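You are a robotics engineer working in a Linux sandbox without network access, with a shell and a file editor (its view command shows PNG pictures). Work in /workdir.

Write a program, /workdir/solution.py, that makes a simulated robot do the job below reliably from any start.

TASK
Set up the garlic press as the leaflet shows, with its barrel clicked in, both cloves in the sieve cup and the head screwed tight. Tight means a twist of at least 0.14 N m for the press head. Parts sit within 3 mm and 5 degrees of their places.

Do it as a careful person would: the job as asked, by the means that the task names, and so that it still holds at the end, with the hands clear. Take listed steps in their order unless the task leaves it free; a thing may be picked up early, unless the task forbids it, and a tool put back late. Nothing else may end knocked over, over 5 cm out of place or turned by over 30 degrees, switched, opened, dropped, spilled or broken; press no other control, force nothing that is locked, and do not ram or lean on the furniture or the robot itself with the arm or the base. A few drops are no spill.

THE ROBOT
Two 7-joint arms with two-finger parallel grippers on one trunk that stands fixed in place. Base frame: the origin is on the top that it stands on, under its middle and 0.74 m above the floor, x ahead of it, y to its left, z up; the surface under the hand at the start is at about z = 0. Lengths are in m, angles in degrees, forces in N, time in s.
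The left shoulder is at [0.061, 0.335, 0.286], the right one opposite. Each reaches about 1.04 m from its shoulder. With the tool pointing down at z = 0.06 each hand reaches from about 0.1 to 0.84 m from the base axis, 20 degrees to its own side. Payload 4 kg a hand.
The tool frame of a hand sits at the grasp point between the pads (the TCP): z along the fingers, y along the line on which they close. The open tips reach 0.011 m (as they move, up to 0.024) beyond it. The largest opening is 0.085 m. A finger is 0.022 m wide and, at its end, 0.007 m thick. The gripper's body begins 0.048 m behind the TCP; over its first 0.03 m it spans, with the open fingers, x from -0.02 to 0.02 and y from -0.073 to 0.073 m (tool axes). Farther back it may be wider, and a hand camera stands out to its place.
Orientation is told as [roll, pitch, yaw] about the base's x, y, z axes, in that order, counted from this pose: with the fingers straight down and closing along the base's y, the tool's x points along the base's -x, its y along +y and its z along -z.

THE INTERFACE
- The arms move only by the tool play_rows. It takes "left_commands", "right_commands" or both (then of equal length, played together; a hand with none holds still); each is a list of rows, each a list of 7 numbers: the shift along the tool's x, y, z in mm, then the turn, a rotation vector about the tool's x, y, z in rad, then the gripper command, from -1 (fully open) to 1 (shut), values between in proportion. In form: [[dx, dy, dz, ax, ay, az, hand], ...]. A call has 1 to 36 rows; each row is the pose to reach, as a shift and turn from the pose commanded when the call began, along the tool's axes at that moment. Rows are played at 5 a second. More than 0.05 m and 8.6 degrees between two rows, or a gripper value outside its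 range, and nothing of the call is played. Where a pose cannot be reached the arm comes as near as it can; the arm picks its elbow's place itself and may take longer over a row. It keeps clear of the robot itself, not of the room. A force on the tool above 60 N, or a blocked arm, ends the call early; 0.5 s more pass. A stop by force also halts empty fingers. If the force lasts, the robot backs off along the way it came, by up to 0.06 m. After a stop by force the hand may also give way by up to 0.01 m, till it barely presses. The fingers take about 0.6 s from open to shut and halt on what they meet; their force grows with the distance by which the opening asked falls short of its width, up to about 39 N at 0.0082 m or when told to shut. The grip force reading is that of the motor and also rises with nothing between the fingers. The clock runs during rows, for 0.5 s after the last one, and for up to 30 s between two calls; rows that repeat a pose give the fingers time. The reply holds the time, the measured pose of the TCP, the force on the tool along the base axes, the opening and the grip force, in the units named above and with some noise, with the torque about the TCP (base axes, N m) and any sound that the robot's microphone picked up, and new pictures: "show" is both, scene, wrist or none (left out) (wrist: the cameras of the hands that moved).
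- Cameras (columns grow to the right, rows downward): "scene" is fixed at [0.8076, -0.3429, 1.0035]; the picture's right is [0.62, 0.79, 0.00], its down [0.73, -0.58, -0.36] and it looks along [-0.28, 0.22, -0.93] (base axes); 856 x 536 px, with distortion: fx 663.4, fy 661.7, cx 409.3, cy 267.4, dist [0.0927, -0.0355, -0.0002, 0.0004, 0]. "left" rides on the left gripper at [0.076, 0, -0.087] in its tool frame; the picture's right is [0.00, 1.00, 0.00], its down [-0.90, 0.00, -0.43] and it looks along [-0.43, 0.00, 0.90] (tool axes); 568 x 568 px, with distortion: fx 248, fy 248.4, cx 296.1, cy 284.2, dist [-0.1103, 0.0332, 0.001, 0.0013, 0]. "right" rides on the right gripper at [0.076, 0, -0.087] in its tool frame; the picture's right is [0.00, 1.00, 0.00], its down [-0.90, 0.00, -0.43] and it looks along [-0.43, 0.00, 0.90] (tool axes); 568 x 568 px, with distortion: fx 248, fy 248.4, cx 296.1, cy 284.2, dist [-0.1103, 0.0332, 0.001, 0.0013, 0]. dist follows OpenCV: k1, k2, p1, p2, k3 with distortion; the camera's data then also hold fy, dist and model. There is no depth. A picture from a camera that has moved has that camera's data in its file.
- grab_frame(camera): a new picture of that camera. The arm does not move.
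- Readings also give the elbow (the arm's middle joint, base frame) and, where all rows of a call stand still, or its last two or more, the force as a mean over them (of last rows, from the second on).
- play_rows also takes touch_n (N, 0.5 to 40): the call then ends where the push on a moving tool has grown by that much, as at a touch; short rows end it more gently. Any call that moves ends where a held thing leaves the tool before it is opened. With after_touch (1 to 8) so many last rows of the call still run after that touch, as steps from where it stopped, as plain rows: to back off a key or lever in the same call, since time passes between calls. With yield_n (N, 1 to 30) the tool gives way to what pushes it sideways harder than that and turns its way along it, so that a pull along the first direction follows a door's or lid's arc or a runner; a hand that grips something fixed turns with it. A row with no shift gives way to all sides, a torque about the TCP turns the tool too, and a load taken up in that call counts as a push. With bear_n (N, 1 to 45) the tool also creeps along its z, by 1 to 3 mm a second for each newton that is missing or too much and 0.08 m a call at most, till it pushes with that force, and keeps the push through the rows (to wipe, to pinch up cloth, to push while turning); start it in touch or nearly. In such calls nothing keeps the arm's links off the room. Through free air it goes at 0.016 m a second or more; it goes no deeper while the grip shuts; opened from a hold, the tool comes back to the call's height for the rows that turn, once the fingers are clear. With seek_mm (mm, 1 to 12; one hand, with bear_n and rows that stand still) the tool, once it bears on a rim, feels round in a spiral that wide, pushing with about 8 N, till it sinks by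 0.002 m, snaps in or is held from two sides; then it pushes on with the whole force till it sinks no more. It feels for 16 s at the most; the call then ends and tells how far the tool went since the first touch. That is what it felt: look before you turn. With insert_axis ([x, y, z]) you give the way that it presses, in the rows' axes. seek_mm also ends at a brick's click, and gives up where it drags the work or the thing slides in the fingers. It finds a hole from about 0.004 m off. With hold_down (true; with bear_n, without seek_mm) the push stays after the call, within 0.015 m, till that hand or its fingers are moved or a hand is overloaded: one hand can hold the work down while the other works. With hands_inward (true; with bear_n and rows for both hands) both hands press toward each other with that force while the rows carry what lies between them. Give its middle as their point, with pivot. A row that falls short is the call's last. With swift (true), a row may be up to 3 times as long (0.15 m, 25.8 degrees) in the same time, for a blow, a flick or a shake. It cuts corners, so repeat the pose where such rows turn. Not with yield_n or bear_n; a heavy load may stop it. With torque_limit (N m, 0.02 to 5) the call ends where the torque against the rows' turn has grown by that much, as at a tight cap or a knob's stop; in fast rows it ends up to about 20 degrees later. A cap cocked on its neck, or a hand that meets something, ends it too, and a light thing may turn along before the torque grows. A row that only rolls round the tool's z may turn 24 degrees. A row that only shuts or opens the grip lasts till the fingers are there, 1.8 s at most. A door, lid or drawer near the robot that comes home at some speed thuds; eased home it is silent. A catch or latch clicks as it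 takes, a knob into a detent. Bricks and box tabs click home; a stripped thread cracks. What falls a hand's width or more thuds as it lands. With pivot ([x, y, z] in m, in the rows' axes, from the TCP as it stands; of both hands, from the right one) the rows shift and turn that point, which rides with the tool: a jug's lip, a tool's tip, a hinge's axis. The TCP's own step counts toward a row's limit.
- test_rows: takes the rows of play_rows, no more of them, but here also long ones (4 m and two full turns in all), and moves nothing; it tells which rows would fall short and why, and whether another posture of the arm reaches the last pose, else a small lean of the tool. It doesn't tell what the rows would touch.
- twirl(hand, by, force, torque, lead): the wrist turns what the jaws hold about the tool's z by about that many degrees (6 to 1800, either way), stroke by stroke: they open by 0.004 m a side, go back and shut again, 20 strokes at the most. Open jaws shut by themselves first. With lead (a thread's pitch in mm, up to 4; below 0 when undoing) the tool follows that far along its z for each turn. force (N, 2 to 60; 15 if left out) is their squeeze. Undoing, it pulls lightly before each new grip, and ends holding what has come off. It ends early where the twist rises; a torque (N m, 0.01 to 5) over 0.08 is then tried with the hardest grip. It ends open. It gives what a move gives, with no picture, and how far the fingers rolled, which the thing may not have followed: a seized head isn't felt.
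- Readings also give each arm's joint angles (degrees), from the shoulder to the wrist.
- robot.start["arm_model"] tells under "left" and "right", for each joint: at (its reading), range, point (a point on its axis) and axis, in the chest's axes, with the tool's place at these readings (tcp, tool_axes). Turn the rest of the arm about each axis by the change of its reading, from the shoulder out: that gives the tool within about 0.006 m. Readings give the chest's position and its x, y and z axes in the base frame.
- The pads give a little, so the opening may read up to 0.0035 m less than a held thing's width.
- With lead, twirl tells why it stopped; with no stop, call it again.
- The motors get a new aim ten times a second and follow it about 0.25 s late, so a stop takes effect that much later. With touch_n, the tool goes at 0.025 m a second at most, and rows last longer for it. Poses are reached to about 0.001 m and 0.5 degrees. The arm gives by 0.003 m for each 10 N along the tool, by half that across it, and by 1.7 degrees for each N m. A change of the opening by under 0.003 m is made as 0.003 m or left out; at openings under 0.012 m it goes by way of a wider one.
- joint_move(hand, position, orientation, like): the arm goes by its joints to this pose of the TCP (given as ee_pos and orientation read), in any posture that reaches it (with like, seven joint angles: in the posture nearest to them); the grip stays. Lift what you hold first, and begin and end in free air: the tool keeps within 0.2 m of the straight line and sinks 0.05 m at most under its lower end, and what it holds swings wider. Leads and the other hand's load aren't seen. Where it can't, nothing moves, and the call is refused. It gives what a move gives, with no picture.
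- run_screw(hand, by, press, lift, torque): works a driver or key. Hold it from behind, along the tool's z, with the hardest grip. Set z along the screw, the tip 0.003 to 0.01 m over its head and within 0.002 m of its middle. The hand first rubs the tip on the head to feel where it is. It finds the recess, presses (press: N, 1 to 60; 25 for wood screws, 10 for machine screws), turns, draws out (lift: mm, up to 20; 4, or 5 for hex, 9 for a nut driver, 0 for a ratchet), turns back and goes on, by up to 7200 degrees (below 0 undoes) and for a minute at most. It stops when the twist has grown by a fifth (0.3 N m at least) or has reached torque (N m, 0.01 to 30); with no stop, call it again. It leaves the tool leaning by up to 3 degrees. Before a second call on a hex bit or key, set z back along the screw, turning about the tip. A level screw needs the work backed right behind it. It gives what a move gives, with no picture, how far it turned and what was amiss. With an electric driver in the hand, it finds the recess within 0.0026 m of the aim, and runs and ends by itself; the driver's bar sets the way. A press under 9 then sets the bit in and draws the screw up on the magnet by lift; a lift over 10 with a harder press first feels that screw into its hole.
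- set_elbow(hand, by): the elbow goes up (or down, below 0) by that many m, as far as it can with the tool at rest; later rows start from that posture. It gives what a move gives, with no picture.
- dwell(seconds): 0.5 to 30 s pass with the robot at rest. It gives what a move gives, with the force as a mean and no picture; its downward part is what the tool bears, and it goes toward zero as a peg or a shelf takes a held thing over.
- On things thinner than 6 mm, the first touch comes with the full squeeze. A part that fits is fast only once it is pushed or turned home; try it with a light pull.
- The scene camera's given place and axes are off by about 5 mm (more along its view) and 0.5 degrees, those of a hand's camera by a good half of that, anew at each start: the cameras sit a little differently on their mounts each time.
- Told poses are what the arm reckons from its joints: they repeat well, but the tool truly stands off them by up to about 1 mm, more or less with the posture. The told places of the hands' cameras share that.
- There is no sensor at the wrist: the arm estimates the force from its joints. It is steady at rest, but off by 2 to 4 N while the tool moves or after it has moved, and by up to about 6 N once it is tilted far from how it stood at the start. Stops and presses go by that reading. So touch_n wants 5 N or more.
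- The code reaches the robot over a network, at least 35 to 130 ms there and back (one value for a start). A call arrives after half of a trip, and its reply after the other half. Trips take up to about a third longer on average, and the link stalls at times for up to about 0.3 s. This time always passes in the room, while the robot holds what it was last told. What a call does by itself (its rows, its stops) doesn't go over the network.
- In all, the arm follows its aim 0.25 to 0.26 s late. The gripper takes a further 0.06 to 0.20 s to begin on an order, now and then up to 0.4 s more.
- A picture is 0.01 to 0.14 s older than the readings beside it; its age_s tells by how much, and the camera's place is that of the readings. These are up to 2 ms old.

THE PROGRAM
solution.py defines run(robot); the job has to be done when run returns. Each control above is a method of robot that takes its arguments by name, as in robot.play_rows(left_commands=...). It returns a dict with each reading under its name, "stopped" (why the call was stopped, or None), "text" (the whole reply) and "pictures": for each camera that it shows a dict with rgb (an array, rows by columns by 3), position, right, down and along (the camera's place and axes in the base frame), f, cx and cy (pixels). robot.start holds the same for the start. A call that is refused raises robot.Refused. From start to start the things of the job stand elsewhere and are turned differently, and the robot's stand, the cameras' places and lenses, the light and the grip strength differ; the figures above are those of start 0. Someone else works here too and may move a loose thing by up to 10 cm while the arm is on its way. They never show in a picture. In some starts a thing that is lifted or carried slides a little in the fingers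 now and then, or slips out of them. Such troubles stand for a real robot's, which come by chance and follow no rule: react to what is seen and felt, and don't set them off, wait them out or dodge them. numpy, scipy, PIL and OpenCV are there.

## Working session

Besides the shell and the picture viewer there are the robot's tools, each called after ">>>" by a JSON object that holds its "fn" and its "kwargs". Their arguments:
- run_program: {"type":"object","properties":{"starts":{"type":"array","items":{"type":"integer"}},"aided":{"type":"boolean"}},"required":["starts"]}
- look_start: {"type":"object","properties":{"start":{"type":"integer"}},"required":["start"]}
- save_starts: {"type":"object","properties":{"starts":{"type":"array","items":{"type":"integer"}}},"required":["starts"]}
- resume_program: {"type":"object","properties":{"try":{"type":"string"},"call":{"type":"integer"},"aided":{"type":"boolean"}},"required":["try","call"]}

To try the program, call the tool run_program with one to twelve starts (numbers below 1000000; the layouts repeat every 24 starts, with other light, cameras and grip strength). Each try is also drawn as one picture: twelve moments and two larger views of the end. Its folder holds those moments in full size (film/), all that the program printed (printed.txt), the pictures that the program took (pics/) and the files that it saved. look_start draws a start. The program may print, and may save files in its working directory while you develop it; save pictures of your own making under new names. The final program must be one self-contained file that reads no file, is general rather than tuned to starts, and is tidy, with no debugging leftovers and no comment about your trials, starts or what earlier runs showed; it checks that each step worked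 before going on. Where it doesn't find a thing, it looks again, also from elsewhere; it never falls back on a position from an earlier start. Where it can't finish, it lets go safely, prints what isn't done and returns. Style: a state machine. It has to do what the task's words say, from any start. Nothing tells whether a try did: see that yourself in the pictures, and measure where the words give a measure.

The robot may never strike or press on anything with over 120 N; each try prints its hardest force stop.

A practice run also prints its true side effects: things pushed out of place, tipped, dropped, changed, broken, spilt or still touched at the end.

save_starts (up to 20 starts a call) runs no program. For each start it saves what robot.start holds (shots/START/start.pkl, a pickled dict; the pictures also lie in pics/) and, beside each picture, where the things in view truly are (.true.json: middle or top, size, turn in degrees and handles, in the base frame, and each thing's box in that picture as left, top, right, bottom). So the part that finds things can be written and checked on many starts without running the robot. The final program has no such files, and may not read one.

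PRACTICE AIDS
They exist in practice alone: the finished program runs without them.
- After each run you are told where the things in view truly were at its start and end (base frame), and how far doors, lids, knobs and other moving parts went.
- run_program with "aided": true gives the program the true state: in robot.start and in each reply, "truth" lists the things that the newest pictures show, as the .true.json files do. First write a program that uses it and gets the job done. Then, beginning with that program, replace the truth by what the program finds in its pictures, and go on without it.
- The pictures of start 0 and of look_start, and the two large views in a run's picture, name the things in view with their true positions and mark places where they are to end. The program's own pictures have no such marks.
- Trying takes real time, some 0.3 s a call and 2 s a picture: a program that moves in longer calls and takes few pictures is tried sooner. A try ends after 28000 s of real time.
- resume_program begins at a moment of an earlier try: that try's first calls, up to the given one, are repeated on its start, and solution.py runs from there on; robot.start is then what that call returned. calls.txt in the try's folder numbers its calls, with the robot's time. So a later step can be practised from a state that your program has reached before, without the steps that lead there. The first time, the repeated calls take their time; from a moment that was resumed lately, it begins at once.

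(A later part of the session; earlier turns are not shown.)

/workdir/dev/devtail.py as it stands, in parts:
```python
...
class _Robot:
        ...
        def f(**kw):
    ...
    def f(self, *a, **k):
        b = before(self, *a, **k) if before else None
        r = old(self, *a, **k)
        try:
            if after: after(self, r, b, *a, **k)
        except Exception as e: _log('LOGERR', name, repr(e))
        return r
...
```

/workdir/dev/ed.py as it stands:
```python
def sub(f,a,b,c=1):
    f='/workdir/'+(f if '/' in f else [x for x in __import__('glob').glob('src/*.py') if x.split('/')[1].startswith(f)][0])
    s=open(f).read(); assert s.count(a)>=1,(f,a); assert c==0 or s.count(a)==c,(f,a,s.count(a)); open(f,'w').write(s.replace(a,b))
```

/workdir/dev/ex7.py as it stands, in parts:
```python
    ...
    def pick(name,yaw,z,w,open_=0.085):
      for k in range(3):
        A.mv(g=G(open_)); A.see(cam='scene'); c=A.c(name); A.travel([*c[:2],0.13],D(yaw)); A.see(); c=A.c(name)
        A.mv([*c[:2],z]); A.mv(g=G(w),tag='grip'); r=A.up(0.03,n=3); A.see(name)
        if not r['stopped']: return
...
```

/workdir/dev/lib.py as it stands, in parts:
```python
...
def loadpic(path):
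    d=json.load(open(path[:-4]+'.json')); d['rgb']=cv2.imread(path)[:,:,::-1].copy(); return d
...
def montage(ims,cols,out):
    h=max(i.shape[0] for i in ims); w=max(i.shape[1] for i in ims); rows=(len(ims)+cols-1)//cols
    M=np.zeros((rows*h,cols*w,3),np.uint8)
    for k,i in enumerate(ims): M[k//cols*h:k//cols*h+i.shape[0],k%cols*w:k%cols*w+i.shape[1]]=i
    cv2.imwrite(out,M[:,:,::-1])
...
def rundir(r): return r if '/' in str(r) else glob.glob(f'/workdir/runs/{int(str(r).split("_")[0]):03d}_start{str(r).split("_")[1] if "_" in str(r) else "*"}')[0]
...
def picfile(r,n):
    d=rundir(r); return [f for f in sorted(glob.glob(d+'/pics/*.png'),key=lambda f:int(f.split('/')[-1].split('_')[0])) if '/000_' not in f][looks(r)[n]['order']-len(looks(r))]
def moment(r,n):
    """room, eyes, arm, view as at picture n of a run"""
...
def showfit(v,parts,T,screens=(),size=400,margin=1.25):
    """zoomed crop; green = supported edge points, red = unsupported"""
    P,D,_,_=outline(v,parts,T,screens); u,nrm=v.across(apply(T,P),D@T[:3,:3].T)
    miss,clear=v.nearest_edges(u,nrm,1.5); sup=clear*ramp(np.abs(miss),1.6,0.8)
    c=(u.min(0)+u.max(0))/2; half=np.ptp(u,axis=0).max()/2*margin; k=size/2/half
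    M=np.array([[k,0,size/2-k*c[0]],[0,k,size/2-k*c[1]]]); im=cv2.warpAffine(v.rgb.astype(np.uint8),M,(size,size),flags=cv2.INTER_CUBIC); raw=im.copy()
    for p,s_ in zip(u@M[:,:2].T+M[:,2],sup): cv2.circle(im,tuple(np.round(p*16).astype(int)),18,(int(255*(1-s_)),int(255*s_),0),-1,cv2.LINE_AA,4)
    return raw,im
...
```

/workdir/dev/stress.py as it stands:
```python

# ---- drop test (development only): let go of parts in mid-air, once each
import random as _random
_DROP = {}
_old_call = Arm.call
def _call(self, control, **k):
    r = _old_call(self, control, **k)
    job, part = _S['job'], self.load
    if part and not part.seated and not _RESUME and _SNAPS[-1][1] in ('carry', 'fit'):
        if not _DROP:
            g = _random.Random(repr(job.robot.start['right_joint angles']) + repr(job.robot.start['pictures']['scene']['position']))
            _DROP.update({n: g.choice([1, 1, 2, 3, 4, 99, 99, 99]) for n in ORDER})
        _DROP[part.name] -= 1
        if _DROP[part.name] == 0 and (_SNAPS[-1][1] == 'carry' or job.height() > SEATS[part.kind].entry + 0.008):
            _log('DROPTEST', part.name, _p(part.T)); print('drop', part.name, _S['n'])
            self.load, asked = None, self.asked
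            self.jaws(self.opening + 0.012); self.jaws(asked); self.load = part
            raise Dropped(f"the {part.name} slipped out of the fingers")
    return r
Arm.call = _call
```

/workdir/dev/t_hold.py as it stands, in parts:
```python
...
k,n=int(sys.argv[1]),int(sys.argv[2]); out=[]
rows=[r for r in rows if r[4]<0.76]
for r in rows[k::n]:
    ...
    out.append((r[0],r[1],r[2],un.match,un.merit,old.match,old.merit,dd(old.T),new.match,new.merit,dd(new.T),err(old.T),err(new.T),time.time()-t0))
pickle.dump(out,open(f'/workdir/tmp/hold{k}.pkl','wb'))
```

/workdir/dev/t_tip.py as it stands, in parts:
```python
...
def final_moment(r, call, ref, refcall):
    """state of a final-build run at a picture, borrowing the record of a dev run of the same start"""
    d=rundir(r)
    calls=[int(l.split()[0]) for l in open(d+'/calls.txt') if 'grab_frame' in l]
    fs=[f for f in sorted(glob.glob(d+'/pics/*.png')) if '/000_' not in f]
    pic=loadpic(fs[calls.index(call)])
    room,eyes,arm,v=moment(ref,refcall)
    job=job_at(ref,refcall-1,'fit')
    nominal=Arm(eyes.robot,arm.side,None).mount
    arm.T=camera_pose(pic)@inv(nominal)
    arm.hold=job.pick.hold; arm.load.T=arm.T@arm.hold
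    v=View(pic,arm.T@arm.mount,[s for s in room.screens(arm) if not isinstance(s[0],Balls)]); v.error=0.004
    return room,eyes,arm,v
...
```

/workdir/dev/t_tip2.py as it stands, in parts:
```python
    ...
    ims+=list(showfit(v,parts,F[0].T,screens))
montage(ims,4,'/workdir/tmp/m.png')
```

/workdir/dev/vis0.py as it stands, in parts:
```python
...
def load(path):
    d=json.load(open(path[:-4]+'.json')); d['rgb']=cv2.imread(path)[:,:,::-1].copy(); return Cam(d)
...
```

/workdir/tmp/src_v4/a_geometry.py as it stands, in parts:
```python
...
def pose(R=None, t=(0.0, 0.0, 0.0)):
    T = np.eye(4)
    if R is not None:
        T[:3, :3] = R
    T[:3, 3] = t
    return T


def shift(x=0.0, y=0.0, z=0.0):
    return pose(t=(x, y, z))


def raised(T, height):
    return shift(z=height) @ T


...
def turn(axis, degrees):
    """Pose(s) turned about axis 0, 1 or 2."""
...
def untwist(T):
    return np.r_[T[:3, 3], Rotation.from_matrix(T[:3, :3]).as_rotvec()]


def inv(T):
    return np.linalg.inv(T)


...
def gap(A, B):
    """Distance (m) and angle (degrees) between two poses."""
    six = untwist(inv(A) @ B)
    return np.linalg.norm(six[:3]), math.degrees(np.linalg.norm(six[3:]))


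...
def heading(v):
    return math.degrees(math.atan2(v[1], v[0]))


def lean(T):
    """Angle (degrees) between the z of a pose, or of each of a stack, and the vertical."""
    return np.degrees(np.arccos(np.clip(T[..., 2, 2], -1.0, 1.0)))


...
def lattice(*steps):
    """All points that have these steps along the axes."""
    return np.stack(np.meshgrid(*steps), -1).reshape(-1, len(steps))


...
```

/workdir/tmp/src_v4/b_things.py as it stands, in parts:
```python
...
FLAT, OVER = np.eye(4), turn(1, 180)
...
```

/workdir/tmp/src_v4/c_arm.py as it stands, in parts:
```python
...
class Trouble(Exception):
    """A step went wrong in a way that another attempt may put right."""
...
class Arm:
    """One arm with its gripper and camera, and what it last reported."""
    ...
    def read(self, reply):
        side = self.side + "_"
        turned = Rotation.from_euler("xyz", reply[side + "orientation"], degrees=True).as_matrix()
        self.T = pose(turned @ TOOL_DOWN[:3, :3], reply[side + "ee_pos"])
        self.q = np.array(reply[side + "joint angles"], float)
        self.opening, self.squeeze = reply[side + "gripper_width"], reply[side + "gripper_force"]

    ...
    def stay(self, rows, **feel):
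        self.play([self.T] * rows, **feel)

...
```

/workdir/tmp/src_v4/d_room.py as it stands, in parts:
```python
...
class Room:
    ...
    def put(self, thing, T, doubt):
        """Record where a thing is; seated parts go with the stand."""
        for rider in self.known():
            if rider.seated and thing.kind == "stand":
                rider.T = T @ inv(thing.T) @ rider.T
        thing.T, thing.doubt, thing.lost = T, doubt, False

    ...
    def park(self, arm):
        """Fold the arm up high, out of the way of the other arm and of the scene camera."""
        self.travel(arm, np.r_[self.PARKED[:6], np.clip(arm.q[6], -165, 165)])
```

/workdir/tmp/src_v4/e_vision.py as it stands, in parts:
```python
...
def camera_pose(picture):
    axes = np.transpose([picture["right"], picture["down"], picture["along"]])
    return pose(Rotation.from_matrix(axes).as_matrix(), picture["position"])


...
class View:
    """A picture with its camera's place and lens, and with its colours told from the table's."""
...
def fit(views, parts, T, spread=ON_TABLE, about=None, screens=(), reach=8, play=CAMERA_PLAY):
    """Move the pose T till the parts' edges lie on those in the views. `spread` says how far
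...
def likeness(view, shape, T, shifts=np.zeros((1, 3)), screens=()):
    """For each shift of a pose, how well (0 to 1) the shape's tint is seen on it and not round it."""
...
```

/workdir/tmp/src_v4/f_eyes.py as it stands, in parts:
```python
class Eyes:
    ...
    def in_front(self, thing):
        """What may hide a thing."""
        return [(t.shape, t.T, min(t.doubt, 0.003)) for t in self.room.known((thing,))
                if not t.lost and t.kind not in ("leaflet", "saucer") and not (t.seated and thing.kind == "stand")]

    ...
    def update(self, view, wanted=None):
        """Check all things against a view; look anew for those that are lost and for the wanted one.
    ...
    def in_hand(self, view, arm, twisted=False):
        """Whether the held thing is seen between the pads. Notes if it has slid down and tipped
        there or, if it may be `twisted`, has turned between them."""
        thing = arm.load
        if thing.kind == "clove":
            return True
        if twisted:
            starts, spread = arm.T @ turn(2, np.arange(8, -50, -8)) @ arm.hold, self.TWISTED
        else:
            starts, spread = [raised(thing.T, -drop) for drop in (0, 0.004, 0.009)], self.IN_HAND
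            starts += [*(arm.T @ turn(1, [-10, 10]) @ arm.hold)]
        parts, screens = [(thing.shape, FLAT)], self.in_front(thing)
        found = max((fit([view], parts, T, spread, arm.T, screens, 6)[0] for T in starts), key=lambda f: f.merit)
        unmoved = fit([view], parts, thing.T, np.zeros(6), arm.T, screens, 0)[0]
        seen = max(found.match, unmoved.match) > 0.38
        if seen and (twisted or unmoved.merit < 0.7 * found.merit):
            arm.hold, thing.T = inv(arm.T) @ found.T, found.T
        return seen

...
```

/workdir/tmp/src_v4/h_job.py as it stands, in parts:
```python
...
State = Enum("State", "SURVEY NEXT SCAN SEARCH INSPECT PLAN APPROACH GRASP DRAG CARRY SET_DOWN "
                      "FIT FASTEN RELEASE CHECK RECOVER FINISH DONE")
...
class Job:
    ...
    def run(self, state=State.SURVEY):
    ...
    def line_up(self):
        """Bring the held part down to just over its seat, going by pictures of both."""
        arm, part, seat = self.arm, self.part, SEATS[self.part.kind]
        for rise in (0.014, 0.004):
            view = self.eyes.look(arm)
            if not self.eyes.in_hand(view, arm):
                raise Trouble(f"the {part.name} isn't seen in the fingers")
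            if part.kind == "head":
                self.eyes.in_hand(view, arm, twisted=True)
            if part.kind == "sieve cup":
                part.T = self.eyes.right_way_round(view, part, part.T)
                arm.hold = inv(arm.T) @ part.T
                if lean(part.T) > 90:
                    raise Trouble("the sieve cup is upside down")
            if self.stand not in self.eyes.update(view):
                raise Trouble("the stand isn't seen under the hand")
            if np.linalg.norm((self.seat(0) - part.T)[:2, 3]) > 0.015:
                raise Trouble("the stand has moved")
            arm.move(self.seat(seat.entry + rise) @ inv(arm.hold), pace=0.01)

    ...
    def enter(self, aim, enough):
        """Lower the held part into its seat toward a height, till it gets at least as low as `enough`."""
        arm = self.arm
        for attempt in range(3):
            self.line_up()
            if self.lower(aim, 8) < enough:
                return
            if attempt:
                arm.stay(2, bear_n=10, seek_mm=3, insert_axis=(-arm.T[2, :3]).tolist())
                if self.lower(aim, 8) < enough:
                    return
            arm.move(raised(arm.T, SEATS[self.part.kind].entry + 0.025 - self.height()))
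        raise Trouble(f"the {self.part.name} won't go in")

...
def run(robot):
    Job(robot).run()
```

```bash
cd /workdir && sed -i "s/rows=\[r for r in rows if r\[4\]<0.76\]/rows=[r for r in rows if r[4]<0.72 and 'FIT' in r[2]]/" dev/t_hold.py && python - <<'E'
s=open('/workdir/dev/t_hold.py').read()
s=s.replace("pickle.dump(out,open(f'/workdir/tmp/hold{k}.pkl','wb'))","    o=out[-1]; print(o[0],o[1],o[2][4:],f'un {o[3]:.2f}/{o[4]:.1f} old {o[5]:.2f}/{o[6]:.1f}',o[7],f'new {o[8]:.2f}/{o[9]:.1f}',o[10],o[11],o[12],f'{o[13]:.0f}s',flush=True)")
open('/workdir/dev/t_hold.py','w').write(s)
E
cat dev/py; (timeout 420 dev/py dev/t_hold.py 0 2 > tmp/h0.txt & timeout 420 dev/py dev/t_hold.py 1 2 > tmp/h1.txt; wait); sort -k3,3 -k1,1 tmp/h0.txt tmp/h1.txt | sed 's/_start/_/; s/  */ /g'
```

```text
#!/bin/bash
PYTHONPATH=/workdir/dev:$PYTHONPATH exec python "$@"
061_7 262 barrel un 0.64/5.2 old 0.80/7.3 [ 0.7 -1.7 -0.6] new 0.80/7.4 [ 1.2 -2.2 -0.7] [-1.2 0.4 1.5] [-1.7 0.7 2. ] 12s
041_21 106 catch cup un 0.67/4.0 old 0.70/4.3 [ 0.3 -1.6 0.9] new 0.72/4.4 [ 0.8 -2.2 1.2] [-1.2 -0.4 -2.8] [-0.9 -0. -2.2] 8s
045_108 29 catch cup un 0.68/4.3 old 0.69/4.4 [-1.2 1.8 -0.9] new 0.74/4.8 [-2.5 4.1 -0.4] 8s
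045_109 29 catch cup un 0.69/4.2 old 0.75/4.8 [-0.5 1.1 -0.4] new 0.79/5.1 [-1.3 2.9 0.1] 10s
046_114 29 catch cup un 0.71/4.6 old 0.73/4.8 [-0.7 1.2 0.1] new 0.74/4.9 [-0.8 0.9 -0. ] 7s
047_117 30 catch cup un 0.70/4.3 old 0.77/5.0 [-0.8 1.7 0.2] new 0.77/4.9 [-0.7 1.5 0.1] 5s
047_119 29 catch cup un 0.71/4.4 old 0.71/4.4 [ 0.1 0.4 -0.3] new 0.71/4.4 [-0. 0.2 -0.3] 5s
055_132 29 catch cup un 0.68/3.9 old 0.71/4.2 [-0.5 1.3 -0.9] new 0.75/4.6 [-1.4 2.9 -0.3] 5s
055_133 28 catch cup un 0.65/3.9 old 0.77/5.1 [-0.7 1.7 0.3] new 0.72/4.7 [-0.5 0.7 -0.1] 5s
055_134 31 catch cup un 0.68/4.3 old 0.72/4.6 [-0.6 0.7 -0.3] new 0.75/5.0 [-1.3 2.4 0.2] 7s
055_135 31 catch cup un 0.71/4.4 old 0.79/5.2 [ 0.2 1. -0.2] new 0.84/5.6 [ 0.2 1.2 -0.2] 7s
059_145 29 catch cup un 0.64/3.7 old 0.68/4.1 [-0.8 0.9 -0.3] new 0.73/4.6 [-1.5 2.5 0.2] 10s
071_16 99 catch cup un 0.51/2.5 old 0.83/5.3 [ 1.8 -1.5 -11.7] new 0.81/5.6 [ 4. -6.1 -1.6] [-0.9 -0.3 -0.2] [-4.1 2.8 5. ] 9s
078_157 28 catch cup un 0.65/3.9 old 0.74/4.6 [-0.7 1.5 -0. ] new 0.72/4.5 [ 0.6 0.7 -2.1] 7s
080_162 29 catch cup un 0.70/4.3 old 0.74/4.7 [-0.5 1. 0.1] new 0.74/4.6 [-0.6 0.7 -0. ] 6s
081_165 30 catch cup un 0.71/4.3 old 0.81/5.3 [-0.5 0.9 -0.1] new 0.78/5.0 [-0.4 0.8 -0.1] 6s
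083_173 29 catch cup un 0.35/1.0 old 0.74/4.6 [-0.9 6.3 -0.5] new 0.74/4.6 [-0.9 6.3 -0.5] 6s
083_175 31 catch cup un 0.69/4.1 old 0.73/4.6 [-0.9 0.7 -0.2] new 0.76/4.8 [-1.9 2.4 0.3] 5s
083_176 28 catch cup un 0.65/3.9 old 0.74/4.7 [-0.1 0.9 -0.2] new 0.75/4.8 [-1.3 3.2 0.2] 5s
042_103 258 head un 0.51/1.4 old 0.62/2.2 [ 1. -2.2 -0.1] new 0.64/2.2 [ 1.3 -2.7 0.1] 7s
043_105 227 head un 0.63/2.2 old 0.71/2.6 [ 0.5 -1.1 0.4] new 0.73/2.8 [ 0.9 -1.6 0.4] 8s
046_114 209 head un 0.71/2.5 old 0.84/3.2 [0.5 0.9 0.9] new 0.84/3.2 [0.4 1.1 0.9] 6s
047_117 197 head un 0.69/2.4 old 0.84/3.3 [0.6 0.9 0.4] new 0.84/3.3 [1.1 0.5 0.3] 5s
056_137 218 head un 0.71/2.5 old 0.84/3.4 [-1.1 2.4 0.6] new 0.85/3.5 [-1.4 2.7 0.7] 8s
056_139 234 head un 0.36/0.7 old 0.86/3.8 [0.7 3.7 0.5] new 0.87/3.9 [0.4 4. 0.6] 11s
060_144 246 head un 0.36/0.6 old 0.75/3.1 [ 1.5 3.9 -0.3] new 0.82/3.5 [ 2.5 2.3 -0.8] 10s
078_158 257 head un 0.16/-0.5 old 0.49/1.4 [-0.2 5.1 0.6] new 0.51/1.6 [-0.5 6.4 -0.7] 6s
091_185 253 head un 0.45/1.2 old 0.79/3.4 [0.1 2.8 0.5] new 0.80/3.4 [0.1 2.9 0.6] [ 0.6 -0.5 -0.3] [ 0.7 -0.5 -0.4] 5s
059_145 122 sieve cup un 0.62/2.9 old 0.72/3.5 [-2.1 -1.3 8.9] new 0.79/4.2 [-7.5 7.2 0.8] 10s
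061_23 172 sieve cup un 0.50/1.8 old 0.63/2.9 [ 0.9 -2.1 -9.8] new 0.80/4.0 [-0.3 -5. 3. ] [ 2.4 -4. -1.4] [-0.5 -0.7 1.7] 9s
078_160 120 sieve cup un 0.55/2.2 old 0.75/4.0 [ 0.4 -2.6 1. ] new 0.87/4.9 [-1.3 -1.9 0.7] 6s
042_100 58 yoke un 0.65/2.8 old 0.67/2.9 [-0.9 1.6 -0.8] new 0.68/3.0 [-1.2 1.4 -0.7] 8s
043_105 63 yoke un 0.28/0.2 old 0.74/3.6 [-0.7 7. -0.4] new 0.75/3.7 [-0.8 6.8 -0.3] 7s
043_106 65 yoke un 0.24/-0.1 old 0.81/4.0 [ 2.1 2.5 -3.2] new 0.81/4.0 [ 2.2 2.7 -3.2] 9s
045_108 53 yoke un 0.30/0.3 old 0.69/3.3 [-0.5 4.6 -0.1] new 0.69/3.3 [-0.5 4.6 -0.1] 8s
045_111 62 yoke un 0.71/2.7 old 0.71/2.6 [-0.1 0.1 0.2] new 0.72/2.7 [-0.1 -0.1 0.4] 10s
046_112 55 yoke un 0.38/0.7 old 0.76/3.0 [-2.3 3.5 0.8] new 0.75/3.0 [-2.4 3.6 0.9] 7s
046_114 53 yoke un 0.59/2.5 old 0.62/2.7 [-0.4 0.8 -0.3] new 0.62/2.8 [-1.4 1.2 -0.2] 7s
047_116 68 yoke un 0.70/2.6 old 0.76/2.9 [-0.1 1. -0.1] new 0.77/3.0 [ 0.4 1.5 -0.9] 5s
047_117 54 yoke un 0.66/3.0 old 0.69/3.2 [-0.7 0.8 -0.3] new 0.71/3.4 [-1.2 1.2 -0.5] 5s
052_130 53 yoke un 0.67/0.9 old 0.81/1.2 [-1.7 2.1 -1. ] new 0.82/1.2 [-2.9 4.2 -1.8] 7s
055_134 55 yoke un 0.60/2.6 old 0.59/2.5 [-0. 0.7 -0.4] new 0.59/2.5 [ 0. 0.5 -0.2] 6s
056_138 53 yoke un 0.71/3.2 old 0.74/3.5 [-1. 1.8 -0.4] new 0.74/3.4 [-1. 1.8 -0.5] 10s
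059_145 69 yoke un 0.66/3.0 old 0.64/2.8 [ 0.1 1. -0.3] new 0.65/2.9 [ 0.5 0.7 -0.3] 11s
059_147 68 yoke un 0.27/0.1 old 0.77/3.8 [-1. 5.8 -0.6] new 0.79/4.0 [-1.3 5.5 -0.3] 11s
061_1 81 yoke un 0.39/0.9 old 0.60/2.4 [-0.4 -0.8 -1.7] new 0.61/2.4 [-0.4 -0.9 -1.8] [ 0.5 -0.2 -0.2] [ 0.5 -0.1 -0.1] 10s
061_16 93 yoke un 0.20/-0.2 old 0.53/0.7 [-0.2 -0.5 -1.7] new 0.57/0.8 [-0.9 0.9 -2.3] [ 0.2 -0. -0.2] [-0.7 0.2 -1.1] 13s
061_23 52 yoke un 0.66/3.0 old 0.70/3.3 [-0.8 1.9 -0.5] new 0.71/3.4 [-1.4 2.2 -0.5] [-2.6 -1.3 -1.7] [-2.9 -1.8 -2. ] 11s
071_23 53 yoke un 0.69/3.3 old 0.68/3.2 [-0.2 1.1 -0.3] new 0.69/3.2 [-1.9 2.1 -0.1] [-1.8 -1. -0.6] [-2.7 -2.4 -1.6] 10s
071_3 94 yoke un 0.68/2.5 old 0.89/3.8 [-0.1 -1.3 -0.1] new 0.90/3.8 [-0.2 -1.4 -0.1] [-0.8 1. -0.9] [-0.9 1. -0.8] 10s
071_9 197 yoke un 0.41/0.5 old 0.85/1.8 [-1.2 0.5 -1.3] new 0.85/1.8 [-1.2 0.5 -1.3] [-0.4 -0.5 0.9] [-0.4 -0.5 0.9] 9s
078_158 70 yoke un 0.48/1.6 old 0.52/1.9 [-0.7 1.3 -0.4] new 0.52/2.0 [-2.7 2.3 -0.1] 7s
078_159 52 yoke un 0.64/2.8 old 0.64/2.9 [-0.4 2.1 -0.9] new 0.68/3.1 [-0.3 1.8 -0.8] 6s
080_162 62 yoke un 0.71/3.3 old 0.68/3.1 [-0.2 1.3 -0.4] new 0.68/3.1 [-0.2 1.2 -0.3] 6s
080_163 86 yoke un 0.66/2.3 old 0.67/2.3 [-0.3 0.6 0.2] new 0.67/2.3 [-0.3 0.6 0.2] 6s
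081_168 53 yoke un 0.70/3.1 old 0.78/3.7 [ 0.4 1.3 -0.7] new 0.80/3.8 [ 0.1 1.5 -0.7] 6s
082_170 56 yoke un 0.70/3.4 old 0.75/3.6 [-0.3 0.7 -0.6] new 0.76/3.8 [-0.5 0.7 -0.6] 7s
082_171 54 yoke un 0.71/3.4 old 0.70/3.3 [-0.4 0.7 -0. ] new 0.70/3.4 [-0.4 0.6 0. ] 6s
083_174 137 yoke un 0.30/0.4 old 0.77/3.9 [-0.5 6.6 -0.5] new 0.78/3.9 [-0.7 6.4 -0.3] 6s
091_185 66 yoke un 0.24/-0.1 old 0.68/3.2 [-0.9 4.7 -0. ] new 0.71/3.4 [-1.7 5.1 -0. ] [-0.4 -0.4 -0.1] [-1.1 -0.5 -0.5] 5s
091_188 68 yoke un 0.71/2.5 old 0.69/2.4 [-0.5 0.5 0.2] new 0.74/2.7 [ 0.3 0.6 -0.7] [ 0.1 -0.6 -0.4] [ 0.1 -1. -0. ] 5s
```

```bash
cd /workdir && grep -n "def is_in_place" -A22 src/f_eyes.py; grep -n "def lattice" -A5 src/a_geometry.py; cat dev/ed.py; cat dev/x26.py | head -30
```

```text
188:    def is_in_place(self, view, part):
189-        """Whether a seated part is seen where the record has it."""
190-        screens = self.in_front(part)
191-        found = fit([view], [(part.shape, FLAT)], part.T, screens=screens, reach=5)[0]
192-        distance, angle = gap(found.T, part.T)
193-        return (found.match > 0.45 and likeness(view, part.shape, found.T, screens=screens)[0] > 0.2
194-                and distance < 0.003 and (angle < 5 or part.kind != "yoke"))
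118:def lattice(*steps):
119-    """All points that have these steps along the axes."""
120-    return np.stack(np.meshgrid(*steps), -1).reshape(-1, len(steps))
121-
122-
123-class PlaneField:
def sub(f,a,b,c=1):
    f='/workdir/'+(f if '/' in f else [x for x in __import__('glob').glob('src/*.py') if x.split('/')[1].startswith(f)][0])
    s=open(f).read(); assert s.count(a)>=1,(f,a); assert c==0 or s.count(a)==c,(f,a,s.count(a)); open(f,'w').write(s.replace(a,b))

def experiment(job):
    arm, robot = job.arm, job.robot
    job.release()
    arm.jaws(WIDE)
    head = job.part
    head.T = job.seat(job.home())
    target = min(head.T @ turn(2, BOTH_WAYS) @ job.pick.grip.at, key=lambda T: gap(arm.T, T)[1])
    arm.move(backed(target, 0.018))
    arm.move(target, touch_n=9)
    arm.jaws(0.0)
    out = []
    for step in [0] * 1 + [-0.02] * 3 + [-0.006] * 32:
        r = robot.play_rows(**{arm.side + '_commands': [[0, 0, 0, 0, 0, step, 1]] * 8})
        out.append(f"{step:+.3f} yaw {r[arm.side + '_orientation'][2]} Mz {r[arm.side + '_moment'][2]}")
        if len(out) % 4 == 0:
            robot.grab_frame(camera=arm.side)
            out[-1] += ' true ' + str([(t['name'][-6:], t['yaw']) for t in _S['truth'] if t['name'] in ('press head', 'brass barrel')])
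    open('twist.txt', 'w').write('\n'.join(out))
    arm.jaws(0.07)
    arm.move(backed(arm.T, 0.06))
```

```bash
cd /workdir && python - <<'E'
import sys; sys.path.insert(0,'dev')
from ed import sub
sub('f','''        """Whether the held thing is seen between the pads. Notes if it has slid down and tipped
        there or, if it may be `twisted`, has turned between them."""
        thing = arm.load
        if thing.kind == "clove":
            return True
        if twisted:
            starts, spread = arm.T @ turn(2, np.arange(8, -50, -8)) @ arm.hold, self.TWISTED
        else:
            starts, spread = [raised(thing.T, -drop) for drop in (0, 0.004, 0.009)], self.IN_HAND
            starts += [*(arm.T @ turn(1, [-10, 10]) @ arm.hold)]
        parts, screens = [(thing.shape, FLAT)], self.in_front(thing)
        found = max((fit([view], parts, T, spread, arm.T, screens, 6)[0] for T in starts), key=lambda f: f.merit)
        unmoved =''','''        """Whether the held thing is seen between the pads. Notes if it has slid or tipped
        there or, if it may be `twisted`, has turned between them."""
        thing = arm.load
        if thing.kind == "clove":
            return True
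        parts, screens = [(thing.shape, FLAT)], self.in_front(thing)

        def best(starts, spread=self.IN_HAND):
            return max((fit([view], parts, T, spread, arm.T, screens, 6)[0] for T in starts), key=lambda f: f.merit)

        if twisted:
            found = best(arm.T @ turn(2, np.arange(8, -50, -8)) @ arm.hold, self.TWISTED)
        else:
            sunk = [raised(thing.T, -drop) for drop in (0, 0.004, 0.009)]
            found = best([*sunk, *(arm.T @ turn(1, [-10, 10]) @ arm.hold)])
            if found.match < 0.72:
                aslant = best(arm.T @ shift(x, 0, z) @ turn(1, tip) @ arm.hold for x, z, tip in self.SLIDES)
                found = aslant if aslant.merit > 1.25 * found.merit else found
        unmoved =''')
sub('f','''    ASKEW = ''','''    SLIDES = lattice((-0.006, -0.003, 0.003, 0.006), (0, 0.003, 0.006), (-5, 0, 5))
    ASKEW = ''')
E
cat > dev/t_hold2.py <<'E'
# recovery of a wrong belief about the held head: t_hold2.py k n
from lib import *
rows=[r for r in pickle.load(open('/workdir/tmp/holds.pkl','rb')) if r[2]=='FIT head' and r[3]>0.75 and r[0]>'07']
k,n=int(sys.argv[1]),int(sys.argv[2]); rng=np.random.default_rng(k)
for r in rows[k::n]:
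    room,eyes,arm,v=moment('/workdir/runs/'+r[0],r[1]); th=arm.load; th.T=arm.T@arm.hold
    eyes.in_hand(v,arm); eyes.in_hand(v,arm,twisted=True); true=th.T.copy(); s=''
    for _ in range(2):
        a=rng.uniform(-np.pi/2,np.pi/2); m=rng.uniform(3,8); x,z,tip,tw=m*np.sin(a),m*np.cos(a),rng.uniform(-5,5),rng.normal(0,1.5)
        arm.hold=inv(shift(x/1000,0,z/1000)@turn(1,tip)@turn(2,tw))@inv(arm.T)@true; th.T=arm.T@arm.hold
        for _ in range(2): eyes.in_hand(v,arm); eyes.in_hand(v,arm,twisted=True)
        e=inv(true)@th.T
        s+=f'  ({x:4.1f},{z:3.1f},{tip:4.1f}) -> xy {1000*np.hypot(*e[:2,3]):.1f} z {1000*e[2,3]:4.1f} tilt {lean(e):.1f}'
    print(r[0],s,flush=True)
E
(timeout 250 dev/py dev/t_hold2.py 0 2 > tmp/h0.txt & timeout 250 dev/py dev/t_hold2.py 1 2 > tmp/h1.txt; wait); cat tmp/h0.txt tmp/h1.txt; dev/py dev/t_tip.py | grep -E "88_|program"
```

```text
071_start16   ( 1.8,4.0,-4.6) -> xy 0.2 z -0.3 tilt 3.3  ( 6.3,4.2, 1.1) -> xy 0.2 z -0.2 tilt 0.0
071_start9   ( 1.0,7.6, 3.2) -> xy 0.1 z  1.0 tilt 1.9  ( 2.9,1.4, 2.3) -> xy 0.6 z -1.1 tilt 1.1
078_start159   ( 5.2,2.4,-2.0) -> xy 0.0 z -0.5 tilt 0.3  (-3.6,0.3, 1.7) -> xy 0.0 z -0.5 tilt 0.2
079_start157   ( 1.7,4.6, 5.0) -> xy 1.8 z -2.4 tilt 4.1  ( 3.4,5.2, 1.9) -> xy 0.2 z -0.7 tilt 0.2
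080_start162   (-6.0,2.7, 0.3) -> xy 0.2 z -0.1 tilt 0.4  (-0.3,7.4, 4.3) -> xy 2.0 z -2.6 tilt 5.2
080_start164   ( 1.0,4.5, 0.9) -> xy 0.2 z  0.3 tilt 0.1  (-2.5,7.0,-2.7) -> xy 0.3 z -0.1 tilt 1.5
081_start166   (-6.9,1.9, 2.9) -> xy 1.2 z -1.6 tilt 3.3  ( 3.0,1.2,-1.6) -> xy 0.1 z -0.3 tilt 0.5
081_start168   (-1.1,6.9,-2.7) -> xy 0.1 z -0.3 tilt 1.2  (-1.2,3.8,-4.1) -> xy 0.4 z -0.0 tilt 2.6
082_start170   (-3.8,5.1,-3.0) -> xy 0.2 z -0.8 tilt 0.6  (-1.5,3.2, 1.3) -> xy 0.3 z  0.5 tilt 0.2
082_start172   (-1.4,7.6,-0.0) -> xy 0.1 z  0.2 tilt 0.1  ( 2.9,7.4, 4.5) -> xy 1.0 z -1.1 tilt 2.5
083_start174   ( 4.0,3.8, 0.3) -> xy 1.2 z -1.8 tilt 0.0  (-1.8,6.4, 2.1) -> xy 0.9 z -1.5 tilt 3.2
083_start176   (-6.2,2.3, 4.3) -> xy 1.8 z -2.8 tilt 4.1  (-7.3,0.3, 4.8) -> xy 0.2 z -0.8 tilt 0.3
091_start188   (-7.0,3.5, 3.9) -> xy 0.5 z  0.9 tilt 0.3  (-0.3,4.2, 3.0) -> xy 1.0 z -1.4 tilt 3.5
071_start3   ( 0.3,7.7,-3.6) -> xy 0.5 z  0.2 tilt 2.4  (-2.9,4.2, 3.3) -> xy 1.0 z -1.8 tilt 5.3
078_start157   ( 0.5,3.1, 2.5) -> xy 0.2 z -0.2 tilt 0.2  (-3.5,6.0,-2.0) -> xy 0.3 z -0.1 tilt 0.4
078_start160   (-4.6,2.1,-3.0) -> xy 0.0 z -0.3 tilt 0.3  ( 3.1,3.1,-0.1) -> xy 0.1 z -0.3 tilt 0.8
080_start161   ( 6.6,0.8, 0.4) -> xy 0.1 z -0.5 tilt 0.4  (-6.9,3.8, 0.2) -> xy 2.2 z -3.1 tilt 5.5
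080_start163   ( 2.6,6.4, 1.1) -> xy 0.0 z -0.4 tilt 0.4  (-5.6,0.7,-0.4) -> xy 0.2 z -0.1 tilt 1.1
081_start165   ( 3.1,6.6, 0.9) -> xy 0.3 z -0.7 tilt 0.1  ( 4.9,2.7, 0.1) -> xy 0.1 z -0.1 tilt 0.1
081_start167   (-6.3,3.2, 1.8) -> xy 1.0 z  0.8 tilt 3.1  (-5.8,4.0,-3.1) -> xy 0.1 z -0.2 tilt 0.1
082_start169   ( 6.6,3.2, 3.8) -> xy 0.3 z -1.0 tilt 0.3  (-2.0,2.3, 1.5) -> xy 0.5 z  1.7 tilt 1.5
082_start171   ( 3.8,2.2,-2.8) -> xy 0.4 z -0.2 tilt 2.9  ( 6.4,4.5,-3.5) -> xy 0.2 z -0.6 tilt 0.2
083_start173   ( 4.8,1.7, 0.9) -> xy 0.1 z -0.7 tilt 0.4  ( 3.9,6.5, 3.3) -> xy 0.2 z -0.3 tilt 0.9
083_start175   ( 2.0,3.7, 2.7) -> xy 0.3 z -0.8 tilt 0.7  ( 2.9,1.7, 3.3) -> xy 0.2 z -0.3 tilt 0.7
091_start185   (-1.8,4.2, 1.9) -> xy 0.3 z -0.0 tilt 1.4  (-1.0,2.9,-2.4) -> xy 0.1 z -0.0 tilt 0.5
88_185 221 tool [ 0.5213 -0.0376  0.1665]
   program [-5.4  0.1  3.1  0.   1.7 -0.2]
88_185 223 tool [ 0.5201 -0.0377  0.1561]
   program [-5.3  0.1  3.   0.   1.6 -0.2]
88_188 264 tool [ 0.5826 -0.201   0.1659]
   program [ 4.7  0.3  2.5 -0.  -0.1 -0.2]
88_188 266 tool [ 0.5825 -0.2003  0.1566]
   program [ 6.5  0.2  1.5  0.  -3.7  0.1]
```

```bash
cd /workdir && cat > dev/t_chk.py <<'E'
from lib import *
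def view_at(r,call,ref,refcall):
    d=rundir(r)
    calls=[int(l.split()[0]) for l in open(d+'/calls.txt') if 'grab_frame' in l]
    fs=[f for f in sorted(glob.glob(d+'/pics/*.png')) if '/000_' not in f]
    f=fs[calls.index(call)]; pic=loadpic(f)
    room,eyes,arm,v=moment(ref,refcall)
    assert arm.side in f
    arm.T=camera_pose(pic)@inv(Arm(eyes.robot,arm.side,None).mount); arm.load=None; arm.opening=0.085
    v=View(pic,arm.T@arm.mount,[s for s in room.screens(arm) if not isinstance(s[0],Balls)]); v.error=0.004
    return room,eyes,arm,v
ims=[]
for r,calls,ref,rc in [('88_185',(244,246,248),'91_185',253),('88_188',(282,319,338,356,358,360,450,452),'91_188',279)]:
  for call in calls:
    try: room,eyes,arm,v=view_at(r,call,ref,rc)
    except AssertionError: print(r,call,'other arm'); continue
    st,h=room.things['stand'],room.things['head']; h.seated=True
    room.put(h,st.T@shift(z=0.109)@turn(2,3),0.0); eyes.update(v); room.put(h,st.T@shift(z=0.109)@turn(2,3),0.0)
    sc=eyes.in_front(h); s=''
    F=[(fit([v],[(h.shape,FLAT)],h.T@shift(z=z)@turn(2,a),screens=sc,reach=5)[0],a,z) for a in range(0,180,15) for z in (0,-0.004)]
    f0=F[0][0]; f,a,z=max(F,key=lambda x:x[0].merit)
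    print(r,call,f'as is m{f0.match:.2f} d{1000*gap(f0.T,h.T)[0]:.1f} | best m{f.match:.2f}',np.round(1000*(inv(h.T)@f.T)[:3,3],1),round(heading((inv(h.T)@f.T)[:3,0])),'like',likeness(v,h.shape,f.T,screens=sc)[0].round(2))
    ims.append(showfit(v,[(h.shape,FLAT)],f.T,sc,300,1.6)[1])
montage(ims,4,'/workdir/tmp/m.png')
E
dev/py dev/t_chk.py; grep -n "^ON_TABLE\|^CAMERA_PLAY" src/*.py
```

```text
88_185 244 as is m0.50 d0.5 | best m0.64 [-1.3 -0.5  0. ] 155 like 0.62
88_185 246 as is m0.43 d0.3 | best m0.71 [-0.2  0.6  0. ] 155 like 0.72
88_185 248 as is m0.44 d0.3 | best m0.73 [-0.1 -1.1  0. ] 155 like 0.66
88_188 282 as is m0.78 d0.5 | best m0.78 [0.5 0.  0. ] 2 like 0.66
88_188 319 as is m0.39 d1.4 | best m0.80 [-0.2 -0.9  0. ] 47 like 0.68
88_188 338 as is m0.48 d1.0 | best m0.85 [ 1.2 -0.4  0. ] 44 like 0.72
88_188 356 as is m0.45 d0.3 | best m0.80 [-1.8 -0.1 -4. ] 42 like 0.71
88_188 358 as is m0.40 d1.2 | best m0.76 [0.9 1.  0. ] 41 like 0.69
88_188 360 as is m0.44 d0.6 | best m0.80 [-0.  -0.6  0. ] 41 like 0.67
88_188 450 as is m0.33 d4.5 | best m0.37 [-1.7  3.9  0. ] 162 like 0.52
88_188 452 as is m0.24 d2.2 | best m0.31 [-0.7  4.4  0. ] 91 like 0.53
src/e_vision.py:140:ON_TABLE = np.array([0.02, 0.02, 0, 0, 0, 0.3])
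src/e_vision.py:141:CAMERA_PLAY = np.array([0.0004, 0.0004, 0.0004, 0.001, 0.001, 0.001])
```

View /workdir/tmp/m.png

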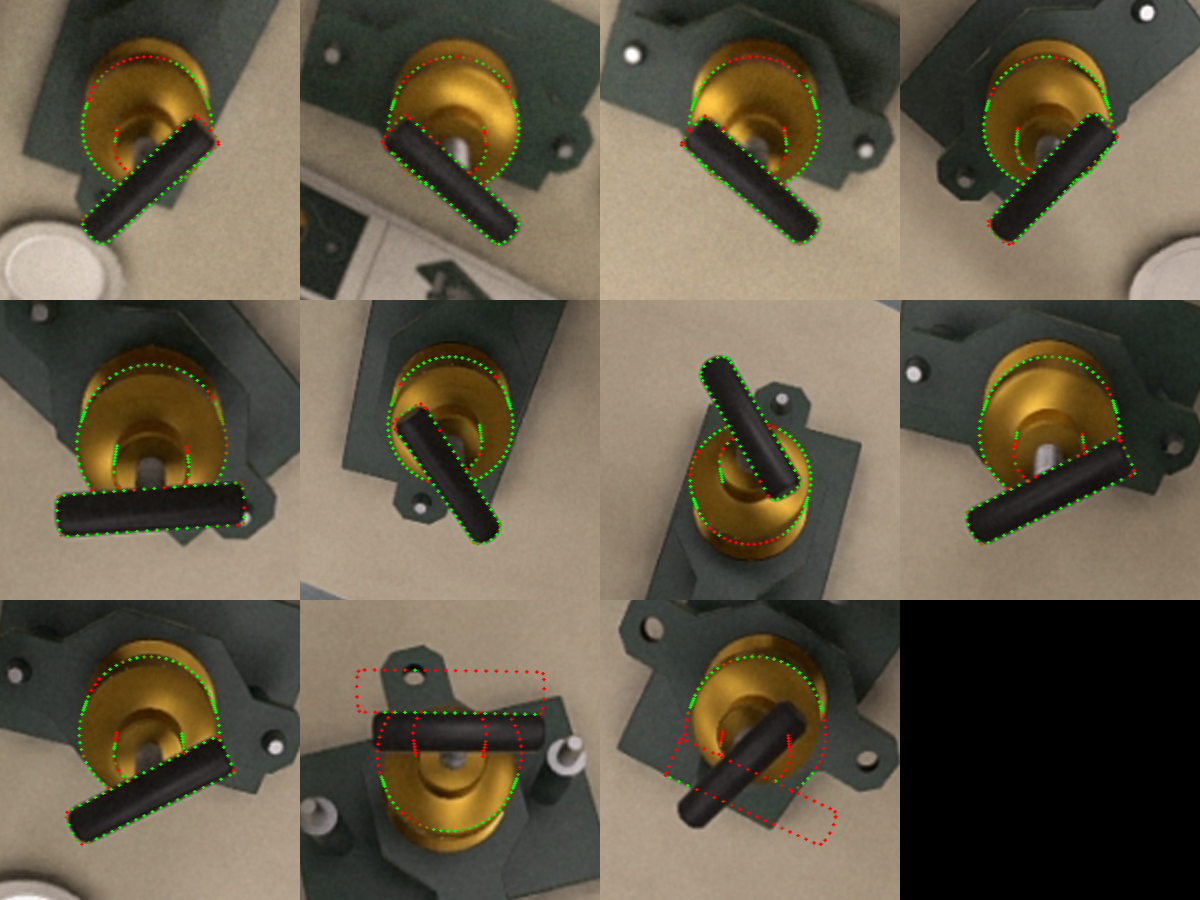

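```bash
cd /workdir && python - <<'E'
import sys; sys.path.insert(0,'dev')
from ed import sub
sub('f','''        """Whether a seated part is seen where the record has it."""
        screens = self.in_front(part)
        found = fit([view], [(part.shape, FLAT)], part.T, screens=screens, reach=5)[0]
        distance, angle = gap(found.T, part.T)
        return (found.match > 0.45 and likeness(view, part.shape, found.T, screens=screens)[0] > 0.2
                and distance < 0.003 and (angle < 5 or part.kind != "yoke"))
''','''        """Whether a seated part is seen where the record has it. Notes which way the head's handle points."""
        screens = self.in_front(part)
        starts = part.T @ turn(2, np.arange(-90, 90, 15)) if part.kind == "head" else [part.T]
        found = max((fit([view], [(part.shape, FLAT)], T, screens=screens, reach=5)[0] for T in starts),
                    key=lambda f: f.merit)
        distance, angle = gap(found.T, part.T)
        there = (found.match > 0.45 and likeness(view, part.shape, found.T, screens=screens)[0] > 0.2
                 and distance < 0.003 and (angle < 5 or part.kind != "yoke"))
        if there and part.kind == "head":
            part.T = pose(found.T[:3, :3], part.T[:3, 3])
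        return there
''')
sub('h','''                self.eyes.in_hand(view, arm, twisted=True)
            if part.kind == "sieve cup":''','''                self.eyes.in_hand(view, arm, twisted=True)
                slid = untwist(arm.hold @ inv(self.pick.hold))
                if abs(slid[0]) > 0.003 or abs(slid[4]) > math.radians(3):
                    raise Trouble("the head has slid askew in the fingers")
            if part.kind == "sieve cup":''')
sub('h','''        """Lower the held part into its seat toward a height, till it gets at least as low as `enough`."""''',
'''        """Lower the held part into its seat toward a height, till it gets at least as low as `enough`.
        The head doesn't feel round for its seat: that can cock it on the thread."""''')
sub('h','''            if attempt:
                arm.stay(2''','''            if attempt and self.part.kind != "head":
                arm.stay(2''')
E
cat > dev/x27.py <<'E'

def experiment(job):
    for a in job.arms: a.read(job.robot.r.start)
    job.arm.load.T = job.arm.T @ job.arm.hold
    job.run(State.FIT)
E
python dev/build.py resume 91_185 252 fit dev/x27.py
```

```text
resume 091_start185 252 fit
2465 lines
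```

>>> {"fn": "resume_program", "kwargs": {"try": "088_start185", "call": 220, "aided": true}}

```text
start 185: the program ran to its end; ended at 534 s after 67 calls; force stops 0; side effects: none; picture: runs/092_start185/film.png
truly, at the start (base frame, m): press stand middle [0.521, -0.037, 0.044], turned 6.0 degrees; steel catch cup middle [0.394, -0.17, 0.016], turned 122.0 degrees; press yoke middle [0.76, -0.328, 0.005], turned 179.0 degrees; steel sieve cup middle [0.833, -0.014, 0.022], turned 94.0 degrees; plump garlic clove middle [0.322, -0.057, 0.011], turned -4.0 degrees; plump garlic clove middle [0.36, -0.055, 0.011], turned 12.0 degrees; brass barrel middle [0.568, -0.231, 0.029], turned 123.0 degrees; press head middle [0.697, -0.13, 0.027], turned 70.0 degrees; leaflet middle [0.442, 0.173, 0.133], turned -2.0 degrees; white saucer middle [0.343, -0.057, 0.008], turned 3.0 degrees
truly, at the end (base frame, m): press stand middle [0.521, -0.037, 0.044], turned 6.0 degrees; steel catch cup middle [0.521, -0.037, 0.031], turned 128.0 degrees; press yoke middle [0.521, -0.037, 0.075], turned -174.0 degrees; steel sieve cup middle [0.521, -0.036, 0.083], turned 124.0 degrees; plump garlic clove middle [0.518, -0.032, 0.071], turned -9.0 degrees; plump garlic clove middle [0.526, -0.043, 0.07], turned 109.0 degrees; brass barrel middle [0.521, -0.037, 0.087], turned -176.0 degrees; press head middle [0.521, -0.037, 0.14], turned 5.0 degrees
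Setback: the head has slid askew in the fingers.
The garlic press is set up.
calls 319 robot 534s cpu 25s wall 197s
```

```bash
cd /workdir && python dev/build.py resume 91_188 278 fit dev/x27.py; grep -E "STATE|TROUBLE|in_hand|heard|measure" runs/092*/log.txt | cut -c1-200 | head -50
```

```text
resume 091_start188 278 fit
2465 lines
[252    0.0] STATE FIT head
[253    0.0]       in_hand True m0.88 s0.73 M3.8 m0.50 s0.70 M1.4 vs nominal [-5.4 -0.   3.2 -0.   1.7 -0. ] (526.1,-37.1,137.7) lean1.8 yaw-173.3   ERR[ 2.2 -0.9 -0.3] true tilt1 yaw7.0
[253    0.0]       in_hand True m0.89 s0.72 M3.8 m0.88 s0.73 M3.8 vs nominal [-5.4  0.1  3.   0.   1.7 -0.2] (526.0,-37.1,137.9) lean1.8 yaw-173.1   ERR[ 2.1 -0.9 -0.1] true tilt1 yaw7.0
[253    0.0] TROUBLE fit Trouble('the head has slid askew in the fingers')
[253    0.0] STATE RECOVER head
[254  410.1] STATE CARRY head
[256  414.5] STATE SET_DOWN head
[257  414.5]       in_hand True m0.91 s0.73 M4.0 m0.90 s0.72 M3.9 vs nominal [-5.4  0.1  3.   0.   1.7 -0.2] (599.9,-200.0,34.7) lean0.3 yaw135.2   ERR[ 0.8 -1.  -0.3] true tilt1 yaw-45.0
[259  418.9] STATE RELEASE head
[261  421.9] STATE NEXT head
[261  421.9] STATE INSPECT head
[263  423.6] STATE PLAN head
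[263  423.6] STATE APPROACH head
[269  430.5] STATE GRASP head
[273  437.0] STATE CARRY head
[275  440.2] STATE FIT head
[276  440.2]       in_hand True m0.82 s0.71 M3.3 m0.81 s0.71 M3.3 vs nominal [0.  0.  0.6 0.  0.1 0. ] (520.7,-38.2,140.1) lean0.1 yaw-173.4   ERR[ 1.7 -0.2  0.1] true tilt0 yaw6.0
[276  440.2]       in_hand True m0.81 s0.71 M3.3 m0.81 s0.71 M3.3 vs nominal [ 0.4  0.   0.5 -0.   0.1  0. ] (520.4,-38.2,140.2) lean0.1 yaw-173.4   ERR[ 1.3 -0.2  0.2] true tilt0 yaw6.0
[278  443.4]       in_hand True m0.79 s0.73 M3.3 m0.79 s0.71 M3.1 vs nominal [ 0.4  0.   0.5 -0.   0.1  0. ] (521.0,-36.8,130.0) lean0.2 yaw-170.7   ERR[ 1.1 -0.7  0. ] true tilt0 yaw9.0
[278  443.4]       in_hand True m0.76 s0.73 M3.1 m0.79 s0.71 M3.1 vs nominal [ 0.7  0.   0.5  0.   0.1 -0. ] (520.6,-36.8,130.0) lean0.2 yaw-170.7   ERR[ 0.7 -0.8 -0. ] true tilt0 yaw9.0
[280  448.3] STATE FASTEN head
[282  453.8]       in_hand True m0.81 s0.73 M3.4 m0.77 s0.73 M3.1 vs nominal [ 0.6  0.1  0.4 -0.   0.1  0.1] (521.9,-37.3,108.8) lean0.2 yaw9.2   ERR[ 0.8 -0.3  0.8] true tilt0 yaw-171.0
[284  459.0]       in_hand True m0.74 s0.72 M2.9 m0.73 s0.73 M2.9 vs nominal [ 0.6  0.1  0.   0.   0.1 -0.1] (521.7,-37.2,108.3) lean0.0 yaw-114.4   ERR[ 0.7 -0.2  1.3] true tilt0 yaw65.0
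[291  476.9]       in_hand True m0.69 s0.70 M2.6 m0.68 s0.70 M2.5 vs nominal [  -0.3   -0.2    0.4    0.     0.2 -180. ] (522.0,-36.6,106.4) lean0.2 yaw74.6   ERR[0.9 0.4 0.4] true tilt0 yaw-106.0
[298  494.9]       in_hand True m0.72 s0.71 M2.7 m0.72 s0.70 M2.7 vs nominal [-0.2 -0.1  0.2 -0.1 -0.1 -0.4] (521.7,-37.0,105.6) lean0.2 yaw-102.0   ERR[ 0.6 -0.   0.6] true tilt0 yaw78.0
[300  497.5]       in_hand True m0.80 s0.69 M3.1 m0.76 s0.71 M3.0 vs nominal [-0.1 -0.  -0.4 -0.1 -0.1 -0.2] (521.4,-37.0,106.1) lean0.1 yaw-126.2   ERR[ 0.3 -0.   1.1] true tilt0 yaw53.0
[307  511.9]       in_hand True m0.84 s0.69 M3.4 m0.80 s0.69 M3.1 vs nominal [  -0.5    0.1   -0.6   -0.3   -0.  -179.8] (521.0,-37.6,105.6) lean0.0 yaw-141.2   ERR[ 0.  -0.6  0.6] true tilt0 yaw39.0
[309  515.0]       in_hand True m0.82 s0.69 M3.3 m0.82 s0.69 M3.3 vs nominal [  -0.5    0.    -0.7   -0.3   -0.  -179.7] (521.0,-37.4,105.6) lean0.1 yaw-156.3   ERR[-0.1 -0.4  0.6] true tilt0 yaw24.0
[311  518.0]       in_hand True m0.84 s0.68 M3.4 m0.84 s0.69 M3.4 vs nominal [  -0.6   -0.    -0.7   -0.3   -0.  -179.6] (521.0,-37.0,105.5) lean0.1 yaw-171.1   ERR[-0.  -1.1  0.5] true tilt0 yaw9.0
[313  521.6]       in_hand True m0.70 s0.67 M2.5 m0.48 s0.68 M1.3 vs nominal [ -0.8   0.   -1.4   0.3  -0.  168.9] (521.3,-37.1,105.2) lean0.1 yaw-174.1   ERR[ 0.3 -0.2  0.2] true tilt0 yaw5.0
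[313  521.6] STATE RELEASE head
[315  526.1] STATE CHECK head
[318  530.0]       measure head ['m0.45 s1.00 M1.6 (0.2,0.0,0.0) lean0.0 yaw-86.4', 'm0.42 s1.00 M1.3 (0.2,0.0,0.0) lean0.0 yaw-78.6', 'm0.44 s1.00 M1.5 (0.2,0.0,0.0) lean0.0 yaw-55.5', 'm0.47 s1.00 M
[318  530.0] STATE NEXT head
[318  530.0] STATE FINISH head
```

>>> {"fn": "resume_program", "kwargs": {"try": "088_start188", "call": 263, "aided": true}}

```text
start 188: the program ran to its end; ended at 614 s after 70 calls; force stops 0; side effects: none; picture: runs/093_start188/film.png
truly, at the start (base frame, m): press stand middle [0.581, -0.199, 0.044], turned -85.0 degrees; steel catch cup middle [0.259, -0.044, 0.016], turned 0.0 degrees; press yoke middle [0.768, -0.155, 0.005], turned 98.0 degrees; steel sieve cup middle [0.808, -0.302, 0.022], turned 9.0 degrees; plump garlic clove middle [0.345, -0.21, 0.011], turned -38.0 degrees; plump garlic clove middle [0.377, -0.23, 0.011], turned -22.0 degrees; brass barrel middle [0.532, 0.039, 0.029], turned 72.0 degrees; press head middle [0.858, -0.012, 0.027], turned 161.0 degrees; leaflet middle [0.58, 0.198, 0.133], turned -1.0 degrees; white saucer middle [0.362, -0.221, 0.008], turned -31.0 degrees
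truly, at the end (base frame, m): press stand middle [0.581, -0.199, 0.044], turned -85.0 degrees; steel catch cup middle [0.581, -0.2, 0.031], turned 94.0 degrees; press yoke middle [0.581, -0.2, 0.075], turned 94.0 degrees; plump garlic clove middle [0.575, -0.196, 0.072], turned 158.0 degrees; plump garlic clove middle [0.588, -0.206, 0.07], turned -26.0 degrees; brass barrel middle [0.581, -0.2, 0.087], turned -27.0 degrees; press head middle [0.581, -0.2, 0.14], turned 96.0 degrees
Setback: the head has slid askew in the fingers.
The garlic press is set up.
calls 348 robot 614s cpu 21s wall 174s
```

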